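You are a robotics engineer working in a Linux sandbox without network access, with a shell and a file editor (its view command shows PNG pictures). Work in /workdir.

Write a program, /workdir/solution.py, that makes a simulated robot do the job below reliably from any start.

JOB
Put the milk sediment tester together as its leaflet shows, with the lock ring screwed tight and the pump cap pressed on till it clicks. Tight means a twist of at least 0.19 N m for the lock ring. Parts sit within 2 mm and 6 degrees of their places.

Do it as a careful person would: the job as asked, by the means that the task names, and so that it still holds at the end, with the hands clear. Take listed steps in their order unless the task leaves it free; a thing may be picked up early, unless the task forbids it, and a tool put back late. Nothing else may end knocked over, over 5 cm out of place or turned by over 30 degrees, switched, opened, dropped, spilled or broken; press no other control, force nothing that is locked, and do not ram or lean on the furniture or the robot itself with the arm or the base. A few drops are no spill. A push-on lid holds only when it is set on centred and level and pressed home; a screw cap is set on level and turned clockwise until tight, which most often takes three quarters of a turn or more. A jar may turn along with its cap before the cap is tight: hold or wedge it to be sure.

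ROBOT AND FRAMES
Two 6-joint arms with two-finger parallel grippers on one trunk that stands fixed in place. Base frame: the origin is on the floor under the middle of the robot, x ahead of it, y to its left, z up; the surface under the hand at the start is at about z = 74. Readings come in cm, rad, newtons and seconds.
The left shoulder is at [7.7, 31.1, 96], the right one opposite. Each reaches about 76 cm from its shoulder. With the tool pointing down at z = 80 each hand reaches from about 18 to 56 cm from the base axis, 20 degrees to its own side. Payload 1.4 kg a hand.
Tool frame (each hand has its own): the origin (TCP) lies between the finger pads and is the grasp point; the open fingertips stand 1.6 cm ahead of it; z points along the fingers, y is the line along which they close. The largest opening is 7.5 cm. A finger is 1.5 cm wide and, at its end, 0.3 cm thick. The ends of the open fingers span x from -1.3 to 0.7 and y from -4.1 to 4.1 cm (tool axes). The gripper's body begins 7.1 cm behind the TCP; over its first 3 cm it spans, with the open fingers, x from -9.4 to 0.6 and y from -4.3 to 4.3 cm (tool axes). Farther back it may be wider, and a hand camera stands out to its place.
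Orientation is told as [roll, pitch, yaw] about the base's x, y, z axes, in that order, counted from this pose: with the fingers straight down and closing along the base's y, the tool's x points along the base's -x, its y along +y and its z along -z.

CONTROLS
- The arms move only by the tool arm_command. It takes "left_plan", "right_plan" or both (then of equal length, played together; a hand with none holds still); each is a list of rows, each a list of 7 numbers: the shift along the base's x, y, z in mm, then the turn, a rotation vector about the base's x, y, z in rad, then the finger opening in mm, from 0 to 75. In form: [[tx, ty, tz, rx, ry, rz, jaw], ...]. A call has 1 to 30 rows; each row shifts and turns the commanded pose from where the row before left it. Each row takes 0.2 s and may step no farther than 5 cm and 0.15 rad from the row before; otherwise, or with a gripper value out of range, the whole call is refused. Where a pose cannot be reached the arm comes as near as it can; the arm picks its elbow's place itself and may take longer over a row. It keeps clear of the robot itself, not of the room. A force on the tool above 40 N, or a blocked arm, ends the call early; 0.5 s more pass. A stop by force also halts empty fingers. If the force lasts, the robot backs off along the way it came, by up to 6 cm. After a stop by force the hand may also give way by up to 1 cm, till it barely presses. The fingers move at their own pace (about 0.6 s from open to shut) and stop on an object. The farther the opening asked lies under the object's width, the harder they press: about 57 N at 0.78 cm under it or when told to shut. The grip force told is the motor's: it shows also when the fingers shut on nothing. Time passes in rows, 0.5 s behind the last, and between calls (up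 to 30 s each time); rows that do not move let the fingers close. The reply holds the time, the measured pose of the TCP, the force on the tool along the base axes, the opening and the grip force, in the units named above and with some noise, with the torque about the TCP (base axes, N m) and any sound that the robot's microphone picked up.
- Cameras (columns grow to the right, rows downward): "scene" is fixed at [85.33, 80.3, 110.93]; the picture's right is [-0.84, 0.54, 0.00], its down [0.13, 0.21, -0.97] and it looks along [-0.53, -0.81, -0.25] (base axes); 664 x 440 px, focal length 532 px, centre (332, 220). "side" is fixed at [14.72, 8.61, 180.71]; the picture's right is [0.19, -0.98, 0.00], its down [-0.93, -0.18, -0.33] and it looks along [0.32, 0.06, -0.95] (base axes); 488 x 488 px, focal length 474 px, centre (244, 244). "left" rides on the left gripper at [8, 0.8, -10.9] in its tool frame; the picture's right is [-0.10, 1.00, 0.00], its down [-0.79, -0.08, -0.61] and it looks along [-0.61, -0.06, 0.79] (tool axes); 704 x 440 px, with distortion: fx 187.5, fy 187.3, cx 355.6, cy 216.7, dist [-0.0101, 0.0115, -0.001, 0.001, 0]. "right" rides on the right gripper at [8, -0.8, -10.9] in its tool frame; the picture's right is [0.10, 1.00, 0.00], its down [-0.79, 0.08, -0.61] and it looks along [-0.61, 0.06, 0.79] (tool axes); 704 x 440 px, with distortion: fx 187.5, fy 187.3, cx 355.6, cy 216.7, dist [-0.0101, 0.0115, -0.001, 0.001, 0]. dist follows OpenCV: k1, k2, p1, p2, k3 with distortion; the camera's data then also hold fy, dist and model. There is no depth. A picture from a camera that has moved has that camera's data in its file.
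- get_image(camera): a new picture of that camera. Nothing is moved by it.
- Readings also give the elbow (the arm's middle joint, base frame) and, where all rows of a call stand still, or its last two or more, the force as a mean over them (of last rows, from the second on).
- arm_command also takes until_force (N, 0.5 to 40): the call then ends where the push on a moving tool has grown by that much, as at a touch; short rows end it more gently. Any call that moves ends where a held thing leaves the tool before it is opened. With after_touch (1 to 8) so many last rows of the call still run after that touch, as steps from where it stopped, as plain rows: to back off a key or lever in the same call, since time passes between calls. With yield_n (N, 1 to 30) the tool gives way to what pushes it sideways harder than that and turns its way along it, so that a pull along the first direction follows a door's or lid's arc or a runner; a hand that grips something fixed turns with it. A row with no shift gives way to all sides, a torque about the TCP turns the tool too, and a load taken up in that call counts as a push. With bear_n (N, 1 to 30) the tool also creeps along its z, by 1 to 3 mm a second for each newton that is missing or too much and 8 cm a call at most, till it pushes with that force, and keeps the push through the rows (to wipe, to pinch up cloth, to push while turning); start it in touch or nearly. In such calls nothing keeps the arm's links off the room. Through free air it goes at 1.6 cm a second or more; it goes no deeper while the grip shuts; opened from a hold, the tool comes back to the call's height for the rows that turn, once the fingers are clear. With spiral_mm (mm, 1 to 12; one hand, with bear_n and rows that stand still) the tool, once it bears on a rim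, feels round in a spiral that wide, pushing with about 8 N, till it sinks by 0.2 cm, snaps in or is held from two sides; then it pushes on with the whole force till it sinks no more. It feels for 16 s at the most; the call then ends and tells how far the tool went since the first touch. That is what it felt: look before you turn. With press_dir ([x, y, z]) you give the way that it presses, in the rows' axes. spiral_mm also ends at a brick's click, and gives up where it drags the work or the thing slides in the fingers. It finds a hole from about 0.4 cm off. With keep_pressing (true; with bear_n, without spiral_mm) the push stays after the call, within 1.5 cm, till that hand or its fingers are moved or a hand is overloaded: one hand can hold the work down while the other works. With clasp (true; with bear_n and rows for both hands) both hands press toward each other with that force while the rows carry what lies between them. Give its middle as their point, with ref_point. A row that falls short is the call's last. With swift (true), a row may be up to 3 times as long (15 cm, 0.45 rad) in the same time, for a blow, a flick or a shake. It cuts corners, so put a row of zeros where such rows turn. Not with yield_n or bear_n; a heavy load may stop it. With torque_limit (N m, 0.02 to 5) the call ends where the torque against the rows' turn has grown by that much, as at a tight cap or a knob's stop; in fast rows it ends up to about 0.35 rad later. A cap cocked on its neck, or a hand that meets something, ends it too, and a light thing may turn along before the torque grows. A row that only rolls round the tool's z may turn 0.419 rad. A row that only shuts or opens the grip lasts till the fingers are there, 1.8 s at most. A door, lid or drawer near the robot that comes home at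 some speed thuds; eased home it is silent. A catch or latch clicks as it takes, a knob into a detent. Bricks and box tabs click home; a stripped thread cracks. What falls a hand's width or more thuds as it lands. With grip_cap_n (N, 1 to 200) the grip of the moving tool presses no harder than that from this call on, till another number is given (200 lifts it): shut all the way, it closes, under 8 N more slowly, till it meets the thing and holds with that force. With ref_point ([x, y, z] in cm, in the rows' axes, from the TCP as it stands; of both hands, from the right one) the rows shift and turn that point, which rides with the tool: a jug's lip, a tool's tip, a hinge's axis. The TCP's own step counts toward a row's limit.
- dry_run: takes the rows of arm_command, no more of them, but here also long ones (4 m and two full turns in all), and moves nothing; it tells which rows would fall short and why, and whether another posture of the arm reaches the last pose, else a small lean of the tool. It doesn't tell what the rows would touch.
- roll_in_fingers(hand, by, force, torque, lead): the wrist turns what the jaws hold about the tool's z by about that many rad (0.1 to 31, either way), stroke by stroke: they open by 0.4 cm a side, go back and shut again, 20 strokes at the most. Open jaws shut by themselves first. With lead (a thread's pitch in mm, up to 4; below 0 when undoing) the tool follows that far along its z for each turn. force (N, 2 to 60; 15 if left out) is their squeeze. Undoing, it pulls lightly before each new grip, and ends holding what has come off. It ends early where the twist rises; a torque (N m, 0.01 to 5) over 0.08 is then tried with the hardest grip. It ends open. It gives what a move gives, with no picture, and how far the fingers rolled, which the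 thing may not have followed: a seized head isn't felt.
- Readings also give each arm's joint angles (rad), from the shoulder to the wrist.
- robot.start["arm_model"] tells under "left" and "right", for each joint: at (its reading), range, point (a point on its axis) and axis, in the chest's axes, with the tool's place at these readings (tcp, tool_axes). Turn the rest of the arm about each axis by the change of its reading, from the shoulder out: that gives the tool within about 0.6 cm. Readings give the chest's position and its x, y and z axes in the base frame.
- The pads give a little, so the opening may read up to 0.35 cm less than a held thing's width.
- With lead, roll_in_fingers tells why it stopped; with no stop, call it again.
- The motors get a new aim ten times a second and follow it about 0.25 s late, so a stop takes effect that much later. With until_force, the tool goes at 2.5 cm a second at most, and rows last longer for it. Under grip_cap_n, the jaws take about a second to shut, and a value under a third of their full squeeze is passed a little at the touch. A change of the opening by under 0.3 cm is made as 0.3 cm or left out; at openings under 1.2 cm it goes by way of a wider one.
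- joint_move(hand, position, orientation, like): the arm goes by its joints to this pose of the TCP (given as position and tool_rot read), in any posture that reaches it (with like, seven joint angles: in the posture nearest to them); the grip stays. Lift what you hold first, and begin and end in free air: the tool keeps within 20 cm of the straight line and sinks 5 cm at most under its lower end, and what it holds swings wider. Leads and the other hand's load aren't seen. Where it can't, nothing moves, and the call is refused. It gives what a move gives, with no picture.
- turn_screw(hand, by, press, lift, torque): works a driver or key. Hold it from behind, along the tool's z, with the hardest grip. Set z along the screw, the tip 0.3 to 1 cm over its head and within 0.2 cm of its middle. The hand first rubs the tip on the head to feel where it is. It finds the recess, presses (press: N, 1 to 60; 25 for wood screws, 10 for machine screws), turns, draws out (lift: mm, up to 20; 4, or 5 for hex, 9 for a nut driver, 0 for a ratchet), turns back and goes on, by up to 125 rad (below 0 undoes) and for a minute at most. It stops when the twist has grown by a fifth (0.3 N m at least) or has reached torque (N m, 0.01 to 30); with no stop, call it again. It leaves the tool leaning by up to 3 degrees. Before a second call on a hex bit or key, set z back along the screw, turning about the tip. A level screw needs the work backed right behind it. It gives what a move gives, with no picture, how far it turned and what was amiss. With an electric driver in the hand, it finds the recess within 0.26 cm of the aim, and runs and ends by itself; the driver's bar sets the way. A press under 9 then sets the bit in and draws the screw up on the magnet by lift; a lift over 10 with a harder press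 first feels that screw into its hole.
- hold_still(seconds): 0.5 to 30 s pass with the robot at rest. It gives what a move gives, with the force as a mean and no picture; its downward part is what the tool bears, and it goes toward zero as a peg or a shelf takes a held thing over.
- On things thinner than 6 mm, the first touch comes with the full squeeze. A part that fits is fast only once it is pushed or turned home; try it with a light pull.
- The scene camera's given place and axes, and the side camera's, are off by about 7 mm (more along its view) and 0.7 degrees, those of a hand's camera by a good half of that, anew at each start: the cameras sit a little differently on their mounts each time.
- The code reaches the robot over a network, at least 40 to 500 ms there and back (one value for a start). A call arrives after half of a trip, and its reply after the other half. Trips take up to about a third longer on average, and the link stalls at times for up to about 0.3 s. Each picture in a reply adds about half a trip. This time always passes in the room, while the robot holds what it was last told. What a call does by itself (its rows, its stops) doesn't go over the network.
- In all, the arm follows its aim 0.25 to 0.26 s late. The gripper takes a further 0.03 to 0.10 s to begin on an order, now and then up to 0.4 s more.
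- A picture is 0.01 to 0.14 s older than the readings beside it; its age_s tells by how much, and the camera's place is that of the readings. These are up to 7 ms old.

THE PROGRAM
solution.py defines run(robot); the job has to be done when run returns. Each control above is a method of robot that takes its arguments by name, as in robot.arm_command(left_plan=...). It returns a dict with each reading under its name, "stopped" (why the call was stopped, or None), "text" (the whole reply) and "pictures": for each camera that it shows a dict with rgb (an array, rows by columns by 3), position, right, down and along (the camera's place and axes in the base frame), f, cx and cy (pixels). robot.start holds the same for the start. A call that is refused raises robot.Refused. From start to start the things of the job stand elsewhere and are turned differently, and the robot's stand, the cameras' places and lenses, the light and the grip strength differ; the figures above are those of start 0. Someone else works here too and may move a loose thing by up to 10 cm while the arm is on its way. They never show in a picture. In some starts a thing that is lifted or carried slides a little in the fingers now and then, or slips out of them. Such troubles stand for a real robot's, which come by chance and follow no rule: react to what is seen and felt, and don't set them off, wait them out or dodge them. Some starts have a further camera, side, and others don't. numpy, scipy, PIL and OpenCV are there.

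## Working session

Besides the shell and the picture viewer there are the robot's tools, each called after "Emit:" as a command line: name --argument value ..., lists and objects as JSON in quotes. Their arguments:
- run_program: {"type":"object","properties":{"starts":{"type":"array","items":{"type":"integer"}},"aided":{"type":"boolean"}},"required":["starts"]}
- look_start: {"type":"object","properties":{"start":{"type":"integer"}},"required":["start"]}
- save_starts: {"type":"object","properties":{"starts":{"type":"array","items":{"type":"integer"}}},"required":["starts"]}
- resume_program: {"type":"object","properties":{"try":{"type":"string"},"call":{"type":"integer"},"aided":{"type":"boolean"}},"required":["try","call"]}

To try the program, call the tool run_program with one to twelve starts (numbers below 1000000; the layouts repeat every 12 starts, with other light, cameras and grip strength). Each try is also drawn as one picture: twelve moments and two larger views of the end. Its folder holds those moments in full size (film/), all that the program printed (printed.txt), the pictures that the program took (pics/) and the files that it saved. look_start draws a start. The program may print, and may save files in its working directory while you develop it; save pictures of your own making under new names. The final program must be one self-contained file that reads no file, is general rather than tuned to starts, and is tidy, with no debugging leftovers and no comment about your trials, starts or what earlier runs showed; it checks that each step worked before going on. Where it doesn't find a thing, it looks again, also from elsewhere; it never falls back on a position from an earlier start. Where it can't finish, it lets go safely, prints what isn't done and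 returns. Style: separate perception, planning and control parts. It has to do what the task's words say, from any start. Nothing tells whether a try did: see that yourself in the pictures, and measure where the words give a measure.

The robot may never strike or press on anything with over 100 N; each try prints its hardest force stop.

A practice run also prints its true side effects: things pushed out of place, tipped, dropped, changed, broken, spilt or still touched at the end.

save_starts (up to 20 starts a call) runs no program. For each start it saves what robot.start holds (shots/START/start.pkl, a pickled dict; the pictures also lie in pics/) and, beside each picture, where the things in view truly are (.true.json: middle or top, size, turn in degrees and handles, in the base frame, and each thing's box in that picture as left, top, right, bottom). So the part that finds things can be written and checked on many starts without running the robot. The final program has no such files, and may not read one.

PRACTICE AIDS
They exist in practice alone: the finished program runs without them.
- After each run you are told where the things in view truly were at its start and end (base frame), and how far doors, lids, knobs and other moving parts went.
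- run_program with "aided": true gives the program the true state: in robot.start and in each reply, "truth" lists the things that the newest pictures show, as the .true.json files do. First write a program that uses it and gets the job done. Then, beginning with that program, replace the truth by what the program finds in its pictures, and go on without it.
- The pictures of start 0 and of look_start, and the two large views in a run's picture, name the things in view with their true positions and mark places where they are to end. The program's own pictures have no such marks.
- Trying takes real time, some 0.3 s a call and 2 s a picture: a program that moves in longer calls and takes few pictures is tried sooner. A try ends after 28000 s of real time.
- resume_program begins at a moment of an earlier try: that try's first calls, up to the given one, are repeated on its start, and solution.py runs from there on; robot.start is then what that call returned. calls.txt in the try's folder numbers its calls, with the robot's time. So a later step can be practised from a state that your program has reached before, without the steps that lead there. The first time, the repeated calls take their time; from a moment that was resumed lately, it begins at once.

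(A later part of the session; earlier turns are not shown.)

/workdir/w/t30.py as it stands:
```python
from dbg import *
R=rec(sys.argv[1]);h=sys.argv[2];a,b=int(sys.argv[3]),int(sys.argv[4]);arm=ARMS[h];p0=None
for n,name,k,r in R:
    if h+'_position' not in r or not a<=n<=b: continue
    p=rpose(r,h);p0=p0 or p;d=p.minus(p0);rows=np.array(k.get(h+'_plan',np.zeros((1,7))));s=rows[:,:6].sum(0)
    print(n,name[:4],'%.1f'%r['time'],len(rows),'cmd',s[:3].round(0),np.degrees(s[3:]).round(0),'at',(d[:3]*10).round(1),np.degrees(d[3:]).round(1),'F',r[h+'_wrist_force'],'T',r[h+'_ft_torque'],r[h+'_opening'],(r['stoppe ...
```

```bash
cd /workdir; for s in 257 259 263 256; do echo == $s; awk '/checkpoint pump/{f=1} f' runs/056_start$s/log.txt | cut -c1-175 | grep -v "track pump" | head -48; done
```

```text
== 257
[637 1084s] ==== checkpoint pump
[637 1084s] PLAN pump cap cost 0.4 right hd -81 tilt 27 stage None
[657 1123s] shut right 4.75
[659 1125s] #84 held pump c 0.86 off [ -79.4 -135.1 -127.4] tilt 91.1/97  est-true [ 1.3  1.8 19.3] tilt 91/97 in hand [ 1.33 -0.01  1.52]
[667 1147s] top merit 0.42
[669 1147s] #85 held pump c 0.46 off [-4.1 -0.3 42. ] tilt 0.9/6 true off [13.  13.  44.4] in hand [1.49 0.01 1.25]
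[675 1155s] #86 held pump c 0.46 off [ 0.3  0.5 41.3] tilt 1.4/7 true off [18.  14.  43.4] in hand [1.5  0.06 1.24]
[683 1165s] #87 held pump c 0.45 off [ 2.8  1.1 16.8] tilt 1.4/6 true off [18.  13.  20.4] in hand [1.46 0.07 1.41]
[695 1180s] #88 held pump c 0.36 off [5.7 2.8 7. ] tilt 0.7/6 true off [19.  13.  10.4] in hand [1.36 0.06 1.55]
[700 1186s] #89 held pump c 0.46 off [ 4.4  2.  18.1] tilt 1.5/8 true off [19.  13.  20.4] in hand [1.35 0.03 1.6 ]
[704 1190s] #90 held pump c 0.48 off [ 2.5 -0.1 22.1] tilt 1.3/7 true off [15.  10.  24.4] in hand [1.22 0.1  1.72]
[709 1195s] #91 held pump c 0.47 off [-0.3 -0.5 16.6] tilt 0.9/6 true off [13.  11.  19.4] in hand [1.35 0.08 1.58]
[720 1208s] #92 held pump c 0.72 off [-2.  -1.4 16.6] tilt 27.0/6 true off [16.  13.  10.4] in hand [0.73 0.08 0.67]
[725 1215s] #93 held pump c 0.76 off [-2.6 -1.7 29.9] tilt 28.2/7 true off [15.  13.  23.4] in hand [0.74 0.05 0.75]
[729 1221s] #94 held pump c 0.71 off [ 0.2  0.7 32.3] tilt 1.5/21 true off [ 3.   5.  33.4] in hand [ 0.71 -0.01  0.67]
[735 1229s] #95 held pump c 0.58 off [ 0.1 -0.3 16.3] tilt 1.3/21 true off [ 2.   3.  17.4] in hand [ 0.73 -0.01  0.65]
[742 1237s] #96 held pump c 0.59 off [ 1.9  0.1 13.8] tilt 1.4/22 true off [ 4.   4.  15.4] in hand [ 0.75 -0.    0.63]
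[746 1242s] #97 held pump c 0.57 off [ 1.2 -0.3 20.1] tilt 1.7/21 true off [ 4.   4.  21.4] in hand [ 0.74 -0.01  0.64]
[750 1247s] #98 held pump c 0.61 off [ 1.3 -0.1 17.1] tilt 1.5/21 true off [ 4.   4.  18.4] in hand [0.73 0.   0.65]
[761 1261s] #99 held pump c 0.58 off [ 1.7  0.9 14.1] tilt 1.4/22 true off [ 4.   5.  15.4] in hand [ 0.72 -0.    0.65]
[765 1266s] #100 held pump c 0.55 off [ 0.8  0.5 19.9] tilt 1.6/21 true off [ 3.   5.  21.4] in hand [ 0.75 -0.    0.64]
[769 1271s] #101 held pump c 0.57 off [ 0.6  0.6 16.3] tilt 1.7/21 true off [ 4.   5.  17.4] in hand [ 0.75 -0.    0.63]
[780 1285s] #102 held pump c 0.56 off [ 1.2  0.4 14.1] tilt 1.4/22 true off [ 3.   4.  15.4] in hand [ 0.73 -0.01  0.65]
[784 1290s] #103 held pump c 0.59 off [ 0.3  0.2 20. ] tilt 1.5/21 true off [ 3.   4.  21.4] in hand [ 0.72 -0.    0.66]
[788 1294s] #104 held pump c 0.60 off [ 0.4  0.2 16.5] tilt 1.4/21 true off [ 3.   4.  17.4] in hand [0.72 0.02 0.65]
[800 1309s] #105 held pump c 0.56 off [ 2.2  0.1 13.6] tilt 1.3/22 true off [ 4.   4.  14.4] in hand [ 0.74 -0.01  0.65]
[804 1314s] #106 held pump c 0.60 off [ 1.7  0.  19.7] tilt 1.6/21 true off [ 4.   4.  20.4] in hand [ 0.73 -0.01  0.67]
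[808 1319s] #107 held pump c 0.58 off [ 1.7  0.1 17.3] tilt 1.4/21 true off [ 4.   4.  18.4] in hand [0.73 0.   0.65]
[818 1331s] #108 held pump c 0.57 off [ 1.5  1.  13.6] tilt 1.5/23 true off [ 3.   5.  15.4] in hand [ 0.75 -0.01  0.64]
[822 1336s] #109 held pump c 0.58 off [ 0.6  1.2 19.7] tilt 1.3/21 true off [ 3.   5.  20.4] in hand [0.72 0.01 0.67]
[826 1341s] #110 held pump c 0.56 off [ 0.5  1.3 16.1] tilt 1.4/21 true off [ 3.   5.  17.4] in hand [0.72 0.01 0.66]
[836 1354s] #111 held pump c 0.57 off [ 1.4  0.2 13.6] tilt 1.4/22 true off [ 3.   4.  14.4] in hand [ 0.76 -0.    0.64]
[838 1358s] pump cap: it does not go in
[838 1358s] ==== checkpoint pump
[844 1375s] #112 held pump c 0.78 off [ -99.6 -164.3 -126.4] tilt 89.9/68  est-true [1.  0.3 4.2] tilt 90/68 in hand [ 0.7  -0.05  0.66]
[846 1378s] #113 held pump c 0.83 off [ -94.2 -164.3 -135.9] tilt 98.6/82  est-true [-5.1 -0.3  8.6] tilt 99/82 in hand [ 1.12 -0.05  0.25]
[861 1413s] #114 held lock r 0.95 off [ 0.4 -0.5  0.1] tilt 0.3/0 true off [0. 0. 0.] in hand [3.28 0.   2.85]
[861 1413s] ==== checkpoint pump
[861 1413s] PLAN pump cap cost 2.5 right hd 4 tilt 12 stage None
[868 1430s] pump cap: it lies otherwise than it seemed
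[868 1430s] ==== checkpoint pump
[868 1430s] PLAN pump cap cost 2.9 right hd 9 tilt 22 stage None
[889 1462s] shut right 4.73
[891 1465s] #120 held pump c 1.16 off [ -86.9 -168.1 -131.4] tilt 92.3/91  est-true [ 0.8 -1.4 -1.5] tilt 92/91 in hand [0.55 0.01 1.12]
[897 1480s] top merit 0.90
[899 1480s] #121 held pump c 1.09 off [-3.1 -0.3 42.9] tilt 1.7/2 true off [-6.   0.  42.4] in hand [0.59 0.02 1.08]
[903 1486s] #122 held pump c 1.11 off [ 0.5 -0.3 42.7] tilt 0.4/1 true off [-1.   0.  42.4] in hand [0.58 0.01 1.07]
[911 1496s] #123 held pump c 0.96 off [ 0.3  0.  18.1] tilt 0.1/1 true off [-1.   0.  17.4] in hand [ 0.6  -0.    1.07]
== 259
[569 918s] ==== checkpoint pump
[569 918s] PLAN pump cap cost 5.8 right hd 0 tilt 4 stage [ 47.82 -34.04  76.45]
[595 960s] shut right 4.8
[597 962s] #78 held pump c 1.23 off [  42.7 -207.2 -132.4] tilt 88.7/89  est-true [-1.4  0.4  0.1] tilt 89/89 in hand [-5.59 -0.01  0.64]
[599 967s] #79 held pump c 1.25 off [ -41.4 -239.9 -122.2] tilt 89.3/90  est-true [-0.5  0.8 -0.1] tilt 89/90 in hand [-5.55 -0.01  0.64]
[601 970s] #80 held pump c 1.25 off [ -39.5 -240.1 -144.6] tilt 89.5/90  est-true [-0.1  0.6  0.3] tilt 90/90 in hand [-5.55 -0.01  0.64]
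[606 978s] ==== checkpoint pump
[606 978s] PLAN pump cap cost 0.4 right hd 90 tilt 27 stage None
[622 1007s] shut right 4.68
[624 1009s] #84 held pump c 1.08 off [ -38.  -244.5 -133.6] tilt 91.0/90  est-true [-1.8 -1.9 -0.7] tilt 91/90 in hand [0.64 0.01 1.18]
[625 1012s] STOP stopped in row 6 (right hand): the held thing left the tool; the commanded pose is now the
[625 1012s] pump cap: it slipped out of the fingers
[625 1012s] ==== checkpoint pump
[643 1056s] #85 search pump cap 2 1.11 [ 45.27 -43.27  76.3 ]  est-true [-1.   1.8 -0. ] tilt 89/89
[643 1056s] ==== checkpoint pump
[643 1056s] PLAN pump cap cost 1.3 right hd 85 tilt 30 stage None
[662 1088s] shut right 4.76
[664 1090s] #90 held pump c 1.25 off [ -69.9 -337.4 -129.4] tilt 89.7/90  est-true [-1.8 -3.   2.4] tilt 90/90 in hand [ 0.93 -0.01  1.23]
[665 1093s] STOP stopped in row 8 (right hand): the held thing left the tool; the commanded pose is now the
[665 1093s] pump cap: it slipped out of the fingers
[665 1093s] ==== checkpoint pump
[679 1127s] #91 search pump cap 2 1.01 [ 50.34 -47.11  76.36]  est-true [-0.6  1.5  0.6] tilt 89/89
[679 1127s] ==== checkpoint pump
[679 1127s] PLAN pump cap cost 1.4 right hd 87 tilt 30 stage None
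[694 1154s] shut right 4.72
[696 1156s] #95 held pump c 1.08 off [ -21.2 -374.3 -132.4] tilt 91.1/90  est-true [-1.9 -2.6  0.4] tilt 91/90 in hand [ 0.75 -0.03  0.94]
[702 1170s] top merit 0.54
[704 1170s] #96 held pump c 1.10 off [-1.8  1.4 45. ] tilt 1.9/2 true off [-2.   2.  45.4] in hand [ 0.79 -0.04  0.83]
[708 1175s] #97 held pump c 1.08 off [ 0.   1.  43.9] tilt 0.4/0 true off [-1.   1.  43.4] in hand [ 0.79 -0.03  0.83]
[717 1185s] #98 held pump c 0.97 off [ 0.6 -0.4 15.1] tilt 0.4/1 true off [ 0.  -1.  15.4] in hand [ 0.78 -0.05  0.83]
[726 1195s] #99 held pump c 1.06 off [ 1.7 -0.6  2.1] tilt 0.2/0 true off [ 1.  -1.   2.4] in hand [ 0.8  -0.06  0.81]
[733 1204s] #100 held pump c 1.14 off [ 0.7 -0.3  0.8] tilt 0.7/0 true off [ 0.  -1.   0.4] in hand [ 0.8  -0.06  0.81]
[733 1204s] ==== checkpoint pumpF
[748 1238s] shut right 4.68
[751 1244s] heard: snap
[758 1258s] The tester is assembled.
[758 1258s] TRUE off drai [0 1 0] siev [0 0 0] seal [0 0 0] filt [0 0 0] test [ 0 -1  0] lock [0 0 0] pump [ 0 -1 -1]
[758 1258s] END real 1170s cpu 180s stack 7
== 263
[569 919s] ==== checkpoint pump
[569 919s] PLAN pump cap cost 5.5 right hd -94 tilt 16 stage [ 46.36 -29.99  76.45]
[584 954s] shut right 4.69
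[586 956s] #77 held pump c 1.09 off [  79.1  -92.8 -137. ] tilt 88.6/90  est-true [0.5 2.4 0.4] tilt 89/90 in hand [-1.42  0.01  0.29]
[589 962s] #78 held pump c 1.15 off [ -54.1 -194.1 -121.4] tilt 91.8/93  est-true [ 0.7  0.9 -0.3] tilt 92/93 in hand [-1.42  0.01  0.27]
[591 965s] #79 held pump c 1.14 off [ -52.4 -200.6 -140.3] tilt 92.1/93  est-true [ 0.7  0.4 -1.3] tilt 92/93 in hand [-1.42  0.01  0.27]
[596 973s] ==== checkpoint pump
[596 973s] PLAN pump cap cost 0.7 right hd -264 tilt 24 stage None
[613 1004s] shut right 4.76
[615 1006s] #83 held pump c 0.85 off [ -66.4 -209.8 -138.1] tilt 94.3/97  est-true [-1.4 -3.   9.2] tilt 94/97 in hand [0.79 0.06 1.63]
[623 1026s] top merit 0.69
[625 1026s] #84 held pump c 0.87 off [ 0.5  4.1 47. ] tilt 7.4/2 true off [ 5.   9.  46.4] in hand [0.45 0.05 1.8 ]
[629 1032s] #85 held pump c 0.96 off [ 3.8  3.5 46.7] tilt 4.0/7 true off [ 1.   3.  46.4] in hand [0.37 0.02 2.15]
[633 1036s] #86 held pump c 1.08 off [ 2.1  0.3 46.3] tilt 0.5/2 true off [ 2.   1.  46.4] in hand [ 0.37 -0.03  2.19]
[642 1046s] #87 held pump c 0.90 off [ 1.6  0.4 14.7] tilt 0.4/3 true off [ 1.   1.  14.4] in hand [ 0.4  -0.01  2.17]
[651 1057s] #88 held pump c 0.00 off [ 3.5  1.4 12.6] tilt 1.7/3 true off [ 2.   1.  12.4] in hand [ 0.4  -0.01  2.17]
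[651 1057s] pump cap: it is not in the fingers as it should be
[651 1057s] ==== checkpoint pump
[655 1074s] pump cap: it slipped out of the fingers
[655 1074s] ==== checkpoint pump
[669 1106s] #89 search pump cap 2 0.92 [ 37.93 -26.49  76.51]  est-true [-0.1  2.3  1.6] tilt 89/89
[669 1106s] ==== checkpoint pump
[669 1106s] PLAN pump cap cost 1.3 right hd 2 tilt 20 stage None
[685 1134s] shut right 4.71
[687 1137s] #93 held pump c 1.08 off [-142.1 -168.7 -133.3] tilt 91.6/91  est-true [-0.5  0.7 -3. ] tilt 92/91 in hand [0.47 0.03 0.96]
[693 1151s] top merit 0.58
[695 1151s] #94 held pump c 1.16 off [-2.8  2.1 41.6] tilt 2.0/2 true off [-5.   3.  41.4] in hand [ 0.55 -0.01  0.85]
[699 1156s] #95 held pump c 1.20 off [ 1.3 -0.1 41.7] tilt 0.3/0 true off [ 1.   0.  41.4] in hand [0.55 0.01 0.85]
[707 1165s] #96 held pump c 1.16 off [ 1.4  0.2 14.6] tilt 0.2/0 true off [ 1.   1.  15.4] in hand [0.57 0.   0.82]
[717 1176s] #97 held pump c 1.08 off [2.2 0.6 0.7] tilt 0.3/0 true off [2.  1.  1.4] in hand [ 0.59 -0.    0.82]
[724 1185s] #98 held pump c 1.21 off [1.1 0.4 0.7] tilt 0.3/0 true off [1.  1.  0.4] in hand [ 0.59 -0.    0.82]
[724 1185s] ==== checkpoint pumpF
[746 1226s] shut right 4.68
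[749 1232s] heard: snap
[756 1245s] The tester is assembled.
[756 1245s] TRUE off drai [0 1 0] siev [0 0 0] seal [0 0 0] filt [1 0 0] test [-1  1  0] lock [0 0 0] pump [-1  1 -1]
[756 1245s] END real 1170s cpu 179s stack 7
== 256
[659 1144s] ==== checkpoint pump
[659 1144s] PLAN pump cap cost 6.7 left hd -23 tilt 51 stage [33.44 14.62 76.45]
[678 1185s] shut left 4.8
[679 1188s] STOP stopped in row 7 (left hand): the held thing left the tool; the commanded pose is now the 
[679 1188s] pump cap: it slipped out of the fingers
[679 1188s] ==== checkpoint pump
[695 1224s] #85 search pump cap 2 1.10 [58.98 -6.6  76.32]  est-true [-6.2 -0.3 -0.5] tilt 90/89
[695 1224s] ==== checkpoint pump
[695 1224s] PLAN pump cap cost 9.0 right hd 41 tilt 52 stage [ 44.12 -23.34  76.45]
[734 1286s] shut right 5.02
[736 1289s] #91 held pump c 0.61 off [  69.6   39.  -157.4] tilt 87.9/92  est-true [-3.5  3.3 -3.4] tilt 88/92 in hand [3.32 3.85 1.31]
[741 1304s] #92 held pump c 1.08 off [ -70.9 -135.1 -111.2] tilt 95.9/96  est-true [-7.4 -0.2  2.2] tilt 96/96 in hand [3.63 3.95 0.15]
[743 1308s] #93 held pump c 1.10 off [ -72.4 -134.4 -143.1] tilt 97.6/98  est-true [-5.9  1.8  0.1] tilt 98/98 in hand [3.52 4.03 0.31]
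[748 1317s] ==== checkpoint pump
[748 1317s] PLAN pump cap cost 0.7 right hd -41 tilt 25 stage None
[771 1356s] shut right 4.76
[773 1358s] #99 held pump c 1.17 off [ -75.  -128.9 -130.4] tilt 89.2/90  est-true [-4.8  0.6 -1.2] tilt 89/90 in hand [0.52 0.01 1.32]
[779 1374s] top merit 0.95
[781 1374s] #100 held pump c 1.19 off [-0.7 -1.5 33.3] tilt 1.4/1 true off [ 8.  -1.  33.4] in hand [1.18 0.   1.34]
[787 1383s] #101 held pump c 1.13 off [ 1.3 -0.2 15.9] tilt 1.5/1 true off [10.   1.  15.4] in hand [ 1.19 -0.    1.33]
[797 1396s] #102 held pump c 1.08 off [ 2.6  1.8 11.3] tilt 0.8/1 true off [11.   2.  11.4] in hand [1.19 0.01 1.33]
[801 1402s] #103 held pump c 1.14 off [ 1.3  1.2 18.2] tilt 1.2/1 true off [10.   2.  18.4] in hand [ 1.19 -0.01  1.33]
[806 1408s] #104 held pump c 1.07 off [ 1.3  0.2 13.7] tilt 1.1/1 true off [10.   1.  13.4] in hand [ 1.2 -0.   1.3]
[818 1424s] #105 held pump c 1.06 off [ 2.2 -0.3  1.4] tilt 1.1/1 true off [11.   1.   1.4] in hand [1.2  0.   1.29]
[825 1434s] #106 held pump c 1.17 off [ 1.2 -0.4  0.6] tilt 0.4/0 true off [10.   0.   0.4] in hand [1.2  0.   1.29]
[825 1434s] ==== checkpoint pumpF
[851 1484s] shut right 4.66
[854 1490s] heard: snap
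[860 1504s] The tester is assembled.
[860 1504s] TRUE off drai [10  0  0] siev [10  0  0] seal [10  0  0] filt [10  0  0] test [11  0  0] lock [10  0  0] pump [11  0 -1]
[860 1504s] END real 1278s cpu 194s stack 7
```

```bash
cd /workdir; for d in runs/04[0-9]_* runs/05[0-9]_*; do [ -f $d/log.txt ] || continue; n=$(grep -c "slipped" $d/log.txt); echo -n "$d ($n): "; grep -B3 "slipped" $d/log.txt | grep -E "STOP|slipped" | sed -e 's/.*STOP stopped in row \([0-9]*\).*/r\1/' -e 's/\[\([0-9]*\) .*\] \(.*\): it slipped.*/\2@\1;/' | tr '\n' ' ' | cut -c1-200; echo; done | grep -v "(0)"
```

```text
runs/043_start142 (1): r7 sieve disc@143; 

runs/045_start220 (1): r9 drain insert@73; 

runs/046_start226 (3): r7 drain insert@78; r8 tester barrel@592; r10 tester barrel@873; 

runs/046_start229 (1): r7 drain insert@69; 

runs/046_start232 (1): r10 pump cap@726; 

runs/046_start236 (1): r7 lock ring@476; 

runs/046_start237 (2): r6 filter pad@367; r7 lock ring@534; 

runs/052_start226 (1): r8 tester barrel@647; 

runs/054_start240 (1): r7 lock ring@398; 

runs/054_start247 (1): r5 lock ring@423; 

runs/054_start248 (1): r8 pump cap@647; 

runs/054_start249 (1): r6 tester barrel@405; 

runs/054_start251 (2): r7 sieve disc@136; r4 tester barrel@2058; 

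runs/056_start256 (1): r7 pump cap@679; 

runs/056_start259 (2): r6 pump cap@625; r8 pump cap@665; 

runs/056_start262 (1): r19 sieve disc@131; 

runs/056_start263 (1): pump cap@655; 
```

```bash
cd /workdir/w; cat t25.py; cat dbg.py | head -40; sed -n 220,365p ../src/b_models.py
```

```text
from dbg import *
# show snapshots: run n1 n2 ...   (each view plain and with overlay)
ims=[];half=float(os.environ.get('H',0));size=int(os.environ.get('S',300))
for n in map(int,sys.argv[2:]):
    P,a,k,T=snap(sys.argv[1],n);name=SN[sys.argv[1]][n][1];part,views=a[:2];refresh(P)
    r=getattr(P,name)(*a,**k);sc=P.others(part)
    t=T.get(part.name)
    if part.pose is None: part.pose=r[1]
    print(n,name,r if name!='search' else r[0],'edges %.2f n=%.0f'%agreement(views,part,sc),'colour %.2f'%part.colour.votes(views,part.pose.apply(part.probes),sc,True).mean(),t and (part.middle-t['centre'])*10,t and t['tilt'])
    for v in views[:2]:
        o=[Outline(v,b,P.things) for b in P.things]
        for oo in ((),o): ims.append(zoomv(v,part.middle,half or max(3.5,part.shape.height*.7),oo,size))
mont(ims,min(len(ims),4),'a.png')
from lib import *
import time
exec(compile(open('/workdir/w/hooks.py').read(),'hooks','exec'))
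_CONST={id(v):k for k,v in list(globals().items()) if isinstance(v,(Turned,Group,Colour)) or k=='_new'}
def records(f):
    out=[]
    with open(f,'rb') as fh:
        while True:
            try: out.append(pickle.load(fh))
            except (EOFError,pickle.UnpicklingError): return out
def rundir(r): return glob.glob(f'/workdir/runs/{r}')[0]
SN={}
def snap(r,n):
    if r not in SN: SN[r]={s[0]:s for s in records(rundir(r)+'/snaps.pkl')}
    s=SN[r][n];P,a,k=_loads(s[2]);return P,a,k,s[3]
def rec(r): return records(rundir(r)+'/rec.pkl')
START=pickle.load(open('/workdir/shots/5/start.pkl','rb'))
ARMS={n:Arm(START['arm_model'][n],np.array(START['chest position'])) for n in HANDS}
def rpose(r,n):
    roll,pitch,yaw=r[n+'_tool_rot'];return Pose(r[n+'_position'],tool_axes(yaw,-pitch,roll))
S_=_S;loads=_loads
import os
def refresh(P,r=None):
    if r and P.__dict__.get('clutter') is None: P.clutter=find_clutter(snap(r,2)[1][1],P.foot)
    P.__dict__.setdefault('clutter',np.zeros((0,3)))
    P.__dict__.setdefault('borders',{1:39.,-1:39.})
    fresh={p.name:p for p in parts_in_order()}
    for p in P.parts:
        for k in('grip','gates','clarity','core','probes','colour'): setattr(p,k,getattr(fresh[p.name],k))
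        p.__dict__.setdefault('doubt',0.15)
CAP = Turned([(1.95, 0), (2.37, 0), (2.37, 1.9), (0.8, 1.9), (0.8, 3.5), (0, 3.5), (0, 1.2), (1.95, 1.2)],
             [(2.37, 0, 1), (2.37, 1.9, 0.8), (1.97, 0, 0.3)], [(2.37, 0, 1.9, 1)], ball=(2.45, 5.39, 2.73))
COLLAR = plain_disc(2.37, 1.9, 1, 1)  # the black part of the cap


@dataclasses.dataclass
class Grip:
    """How a part is held."""
    width: float
    force: float  # N
    depth: float  # of the part's axis in the fingers
    low: float  # how far down on the part the fingertips reach
    angle: float  # the best one between the fingers and the part's axis, in degrees
    low_inverted: float = None  # like low, for a part that may come to stand on its head


@dataclasses.dataclass
class Gate:
    """A narrow place on a part's way down: own (a height on the part) passes height on its mate, and depth more."""
    mate: object
    height: float
    depth: float
    play: float = 0.07
    own: float = 0.0


def beads(*knots):
    """Overlapping spheres (x, y, z, r) along a line through the given ones."""
    rows = [np.array(knots[0], float)[None]]
    for a, b in zip(np.array(knots, float), np.array(knots[1:], float)):
        n = int(np.ceil(norm(b[:3] - a[:3]) / (0.35 + 0.6 * (a[3] + b[3]))))
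        rows.append(np.linspace(a, b, n + 1)[1:])
    return np.vstack(rows)


class Gripper:
    """The hand at one opening, in its tool frame."""
    CORNER = np.array([0.6, 0.0, 1.6])  # of a fingertip, on the side of the camera
    TIP = np.array([0.55, 0.0, 1.75])  # where the shut fingers touch
    REACH = np.array([(0.92, 0, 1.68), (-0.9, 0, 1.68)])  # the fingertips' corners, with a margin
    GRASP = np.array([(0, 0, 1, 1.6), (1, 0, 0, 0.6), (-0.77, 0, 0.64, 1.52), (0, 1, 0, 0.4), (0, -1, 0, 0.4)])  # planes round where they pinch
    OUTLINE = ([(0.6, 0.29, 1.5), (0.6, 0.51, 0.3), (0.6, 0.67, -0.7), (0.6, 1.0, -1.7), (0.6, 2.22, -4.6)],
               [(-0.6, 0.02, 1.5), (-1.23, 0.01, 0.8), (-1.98, 0.03, 0), (-4.68, 0.21, -3)],
               [(0.6, 0.06, 1.6), (0.6, 0.18, 1.6)])  # of a finger: its outer edge, its inner edge and its tip
    FINGER = np.vstack([beads((0.48, 0, 1.6, 0.12), (0.3, 0, -0.7, 0.3), (-0.6, 0, -5.6, 1.2), (-8.2, 0, -5.9, 1.2)),
                        beads((0, 0, 1.6, 0.12), (-0.6, 0, 1.6, 0.12), (-2.4, 0, -0.8, 0.3), (-5.6, 0, -4.2, 0.8)),
                        beads((-0.8, 0, 0, 0.25), (-3.0, 0, -4.0, 0.9))])
    BODY = np.vstack([*(beads((-0.9, y, -8.3, 1.5), (-7.9, y, -8.3, 1.5)) for y in (-3, 0, 3)),
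                      beads((-4.4, 0, -12, 3), (-4.4, 0, -17, 3)),
                      beads((0, 0, -12, 0.7), (7, 0, -12, 0.7)), [(8.7, 0, -11.8, 1.7)]])

    def __init__(self, opening):
        self.half = h = opening / 2
        tip = box_corners((-0.65, 0, 1.55), (0.6, 0.28, 1.6))
        neck = box_corners((-2.7, 0.05, -0.75), (0.6, 0.68, -0.7))
        root = [(-5.5, 0.2, -3.7), *box_corners((-9.2, 0.2, -7), (0.6, 2.5, -5.2))]
        self.pieces = [Convex((np.array(piece) + (0, h, 0)) * (1, side, 1)) for piece in ([*tip, *neck], [*neck, *root]) for side in (1, -1)]
        self.pieces += [Convex(box_corners((-9.4, -4.6, -9.5), (0.7, 4.6, -5.7))), Convex(box_corners((-7.3, -3, -22), (-1.5, 3, -9)))]
        finger = self.FINGER + np.outer(h + self.FINGER[:, 3], (0, 1, 0, 0))
        self.spheres = np.vstack([finger, finger * (1, -1, 1, 1), self.BODY])
        self.spheres[:, 3] += np.minimum(0.07 * norm(self.spheres[:, [0, 2]] - (0, 1.6), axis=1), 0.8)

    def hides(self, X, eye, margin=0.1):
        return np.any([piece.hides(X, eye, margin) for piece in self.pieces], 0)

    def edges(self, eye, spacing):
        """The fingers' outline as the hand's own camera sees it."""
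        lines = [(np.array(line) + (0, self.half, 0)) * (1, side, 1) for line in self.OUTLINE for side in (1, -1)]
        return np.vstack([line_edge(a, b, spacing) for line in lines for a, b in zip(line, line[1:])])


class Arm:
    """Kinematics of one arm: a swivel, three parallel hinges, a sideways hinge and a roll."""
    STIFFNESS = np.array([80, 80, 80, 10, 10, 10.0])  # N m per rad

    def __init__(self, model, chest):
        used = [0, 1, 3, 4, 5, 6]
        at, point = np.array(model["at"])[used], np.array(model["point"])[used] + chest
        self.limits = np.array(model["range"])[used]
        self.base = point[0] * (1, 1, 0)
        tool = Pose(np.array(model["tcp"]) + chest, orthonormal(np.array(model["tool_axes"]).T))
        wrist = point[5] + ((point[4] - point[5]) @ tool.axis) * tool.axis
        self.wrist_in_tool = tool.local(wrist)
        chain = np.array([((p - self.base) @ level(heading_of(wrist - self.base)), p[2]) for p in (*point[1:4], wrist)])
        self.shoulder, links = chain[0], np.diff(chain, axis=0)
        self.lengths = norm(links, axis=1)
        self.slants = wrapped(np.arctan2(*links.T) - np.cumsum(at[1:4]))

    def joint_points(self, q):
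        """Shoulder, elbow, the wrist's hinge and the wrist's middle."""
        angles = np.cumsum(q[..., 1:4], -1) + self.slants
        links = self.lengths[:, None] * np.stack([np.sin(angles), np.cos(angles)], -1)
        chain = self.shoulder + np.concatenate([0 * links[..., :1, :], np.cumsum(links, -2)], -2)
        return self.base + chain[..., :1] * level(q[..., :1]) + chain[..., 1:] * UP

    def hinge_axes(self, q):
        return axis_rot(2, q[..., 0]) @ axis_rot(1, q[..., 1:4].sum(-1) - np.pi)

    def forward(self, q):
        R = self.hinge_axes(q) @ axis_rot(0, np.pi / 2 - q[..., 4]) @ axis_rot(2, -q[..., 5]) @ TOOL_DOWN
        return Pose(self.joint_points(q)[..., 3, :] - times(R, self.wrist_in_tool), R)

    def inverse(self, pose):
        """Joint angles for the pose, with the elbow up; out of reach they have the arm stretched."""
        wrist = pose.p + times(pose.R, self.wrist_in_tool) - self.base
        swivel = heading_of(wrist)
        M = axis_rot(2, -swivel) @ pose.R @ TOOL_DOWN
        pitch = np.arctan2(M[..., 0, 2], M[..., 2, 2]) + np.pi
        upper, fore, last = self.lengths
        r = np.hypot(wrist[..., 0], wrist[..., 1]) - self.shoulder[0] - last * np.sin(pitch + self.slants[2])
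        z = wrist[..., 2] - self.shoulder[1] - last * np.cos(pitch + self.slants[2])
        bend = np.arccos(((r * r + z * z - upper ** 2 - fore ** 2) / (2 * upper * fore)).clip(-1, 1))
        lift = np.arctan2(r, z) - np.arctan2(fore * np.sin(bend), upper + fore * np.cos(bend))
        second, third = lift - self.slants[0], lift + bend - self.slants[1]
        return np.stack([swivel, second, third - second, pitch - third,
                         np.pi / 2 + np.arcsin(M[..., 1, 2].clip(-1, 1)), -np.arctan2(M[..., 1, 0], M[..., 1, 1])], -1)

    def leeway(self, q):
        """How far the joints are from their nearest limit; the elbow must stay well bent."""
        to_limits = np.minimum(q - self.limits[:, 0], self.limits[:, 1] - q).min(-1)
        return np.minimum(to_limits, 0.5 * (q[..., 2] - deg(28)))

    def axes(self, q):
        """The joints' axes and a point on each."""
        hinge, points = self.hinge_axes(q), self.joint_points(q)
        axes = np.stack([UP + 0 * hinge[..., 0], *[hinge[..., 1]] * 3, -hinge[..., 0], self.forward(q).axis], -2)
        return axes, np.concatenate([self.base + 0 * points[..., :1, :], points, points[..., 3:, :]], -2)

    def jacobian(self, q, point):
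        axes, through = self.axes(q)
        return np.vstack([np.cross(axes, point - through).T, axes.T])

    def weight_torques(self, q):
        """Roughly what the arm's own weight asks of each joint, in N m."""
        (axes, at), tool = self.axes(q), self.forward(q)
        masses = [(1.0, at[..., 1:3, :].mean(-2), 1), (1.0, at[..., 2:4, :].mean(-2), 2), (0.4, at[..., 3, :], 2),
                  (0.4, at[..., 4, :], 4), (0.7, tool.p + times(tool.R, (-4, 0, -10)), 5)]
        return sum(0.098 * mass * (np.cross(UP, middle[..., None, :] - at) * axes).sum(-1) * (np.arange(6) <= last)
                   for mass, middle, last in masses)

    def link_spheres(self, q):
        """Spheres round the forearm and the wrist's motors: their middles and radii."""
        _, elbow, hinge, wrist = np.moveaxis(self.joint_points(q), -2, 0)
        outward = self.hinge_axes(q)[..., 0]
        middles = [elbow + t * (hinge - elbow) for t in (0, 0.25, 0.5, 0.75, 1)] + [wrist + 3 * outward, wrist + 6 * outward]
        return np.stack(middles, -2), np.array([6, 6, 6, 6, 5.5, 4.2, 4.2])
```

```bash
cd /workdir/w; export OMP_NUM_THREADS=1 OPENBLAS_NUM_THREADS=1; S=330 H=7 python3 t25.py 056_start257 84 85 92 94; cp a.png b.png; S=330 H=7 python3 t25.py 056_start263 83 84 87; python3 t30.py 056_start257 right 650 670 | cut -c1-170
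```

```text
84 track_held True edges 0.53 n=123 colour 0.53 [ 1.32  1.77 19.32] 97
85 track_held True edges 0.29 n=231 colour 0.68 [-18.38 -13.81  -2.87] 6
92 track_held True edges 0.44 n=229 colour 0.76 [-4.18 -3.29  1.37] 6
94 track_held True edges 0.44 n=237 colour 0.76 [-3.7  -3.36 -1.55] 21
83 track_held True edges 0.53 n=130 colour 0.54 [-1.42 -3.02  9.23] 97
84 track_held True edges 0.54 n=235 colour 0.79 [-1.07 -1.21 -0.36] 2
87 track_held True edges 0.59 n=244 colour 0.74 [-0.03 -0.2  -0.34] 3
650 hold 1113.4 1 cmd [0. 0. 0.] [0. 0. 0.] at [0. 0. 0.] [0. 0. 0.] F [-0.7, 0.2, -0.1] T [-0.02, -0.04, 0.03] 6.29 
652 arm_ 1115.4 3 cmd [1. 0. 3.] [0. 0. 0.] at [-0.5  0.1  1.1] [-0.   0.2  0. ] F [-0.1, 0.1, -0.4] T [-0.05, -0.02, 0.03] 6.29 
653 arm_ 1116.7 3 cmd [1. 0. 2.] [-0. -1.  1.] at [0.9 0.4 2.5] [-0.2 -0.   0.2] F [0.5, -0.4, -1.3] T [0.02, 0.01, -0.06] 6.29 
654 hold 1117.9 1 cmd [0. 0. 0.] [0. 0. 0.] at [1.  0.4 2.5] [-0.2 -0.   0.2] F [0.2, 0.4, -1.1] T [0.02, -0.03, -0.01] 6.29 
656 arm_ 1121.4 5 cmd [0. 0. 0.] [0. 0. 0.] at [3.  0.5 3.8] [-0.2 -0.7  0.3] F [1.8, 0.5, 0.8] T [0.03, 0.01, 0.02] 4.75 
657 hold 1122.6 1 cmd [0. 0. 0.] [0. 0. 0.] at [2.9 0.5 3.8] [-0.2 -0.7  0.3] F [2.2, -0.4, -0.4] T [0.02, 0.02, 0.02] 4.75 
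658 arm_ 1124.9 8 cmd [ 0. -0. 30.] [-0. -0. -0.] at [ 1.4  1.3 30.5] [-0.2 -0.2  0.6] F [-0.2, -0.4, -2.1] T [0.03, 0.0, 0.02] 4.46 
660 arm_ 1132.4 27 cmd [ 46. 139. 311.] [ -28. -106.   85.] at [ 47.8 138.9 339.8] [-36.9 -97.5  90.7] F [0.4, -0.3, -0.1] T [-0.01, 0.07, 0.01] 4.46 
661 arm_ 1134.9 9 cmd [  27.   13. -128.] [-0. -1. -0.] at [ 74.6 152.3 217.5] [-38.9 -98.7  90.2] F [0.1, -0.4, 0.8] T [-0.03, 0.05, -0.01] 4.46 
662 arm_ 1139.6 1 cmd [0. 0. 0.] [0. 0. 0.] at [ 74.5 152.3 217.2] [-38.9 -98.7  90.2] F [-1.1, 0.4, 0.5] T [-0.02, 0.05, 0.02] 4.46 
663 hold 1140.8 1 cmd [0. 0. 0.] [0. 0. 0.] at [ 74.5 152.3 217.1] [-38.9 -98.7  90.2] F [0.2, -0.4, 0.7] T [0.02, 0.04, 0.0] 4.46 
664 arm_ 1145.8 1 cmd [0. 0. 0.] [0. 0. 0.] at [ 74.5 152.4 217.2] [-38.9 -98.7  90.2] F [0.3, 0.4, 0.3] T [0.01, 0.06, 0.04] 4.46 
665 hold 1147.0 1 cmd [0. 0. 0.] [0. 0. 0.] at [ 74.5 152.4 217.1] [-38.9 -98.7  90.2] F [-0.9, 0.8, -0.3] T [-0.02, 0.06, -0.01] 4.46 
670 arm_ 1151.5 3 cmd [4. 0. 0.] [0. 0. 0.] at [ 76.1 152.4 212.2] [-38.6 -98.3  90.3] F [-2.1, -0.5, -0.6] T [-0.02, 0.06, -0.08] 4.46 
```

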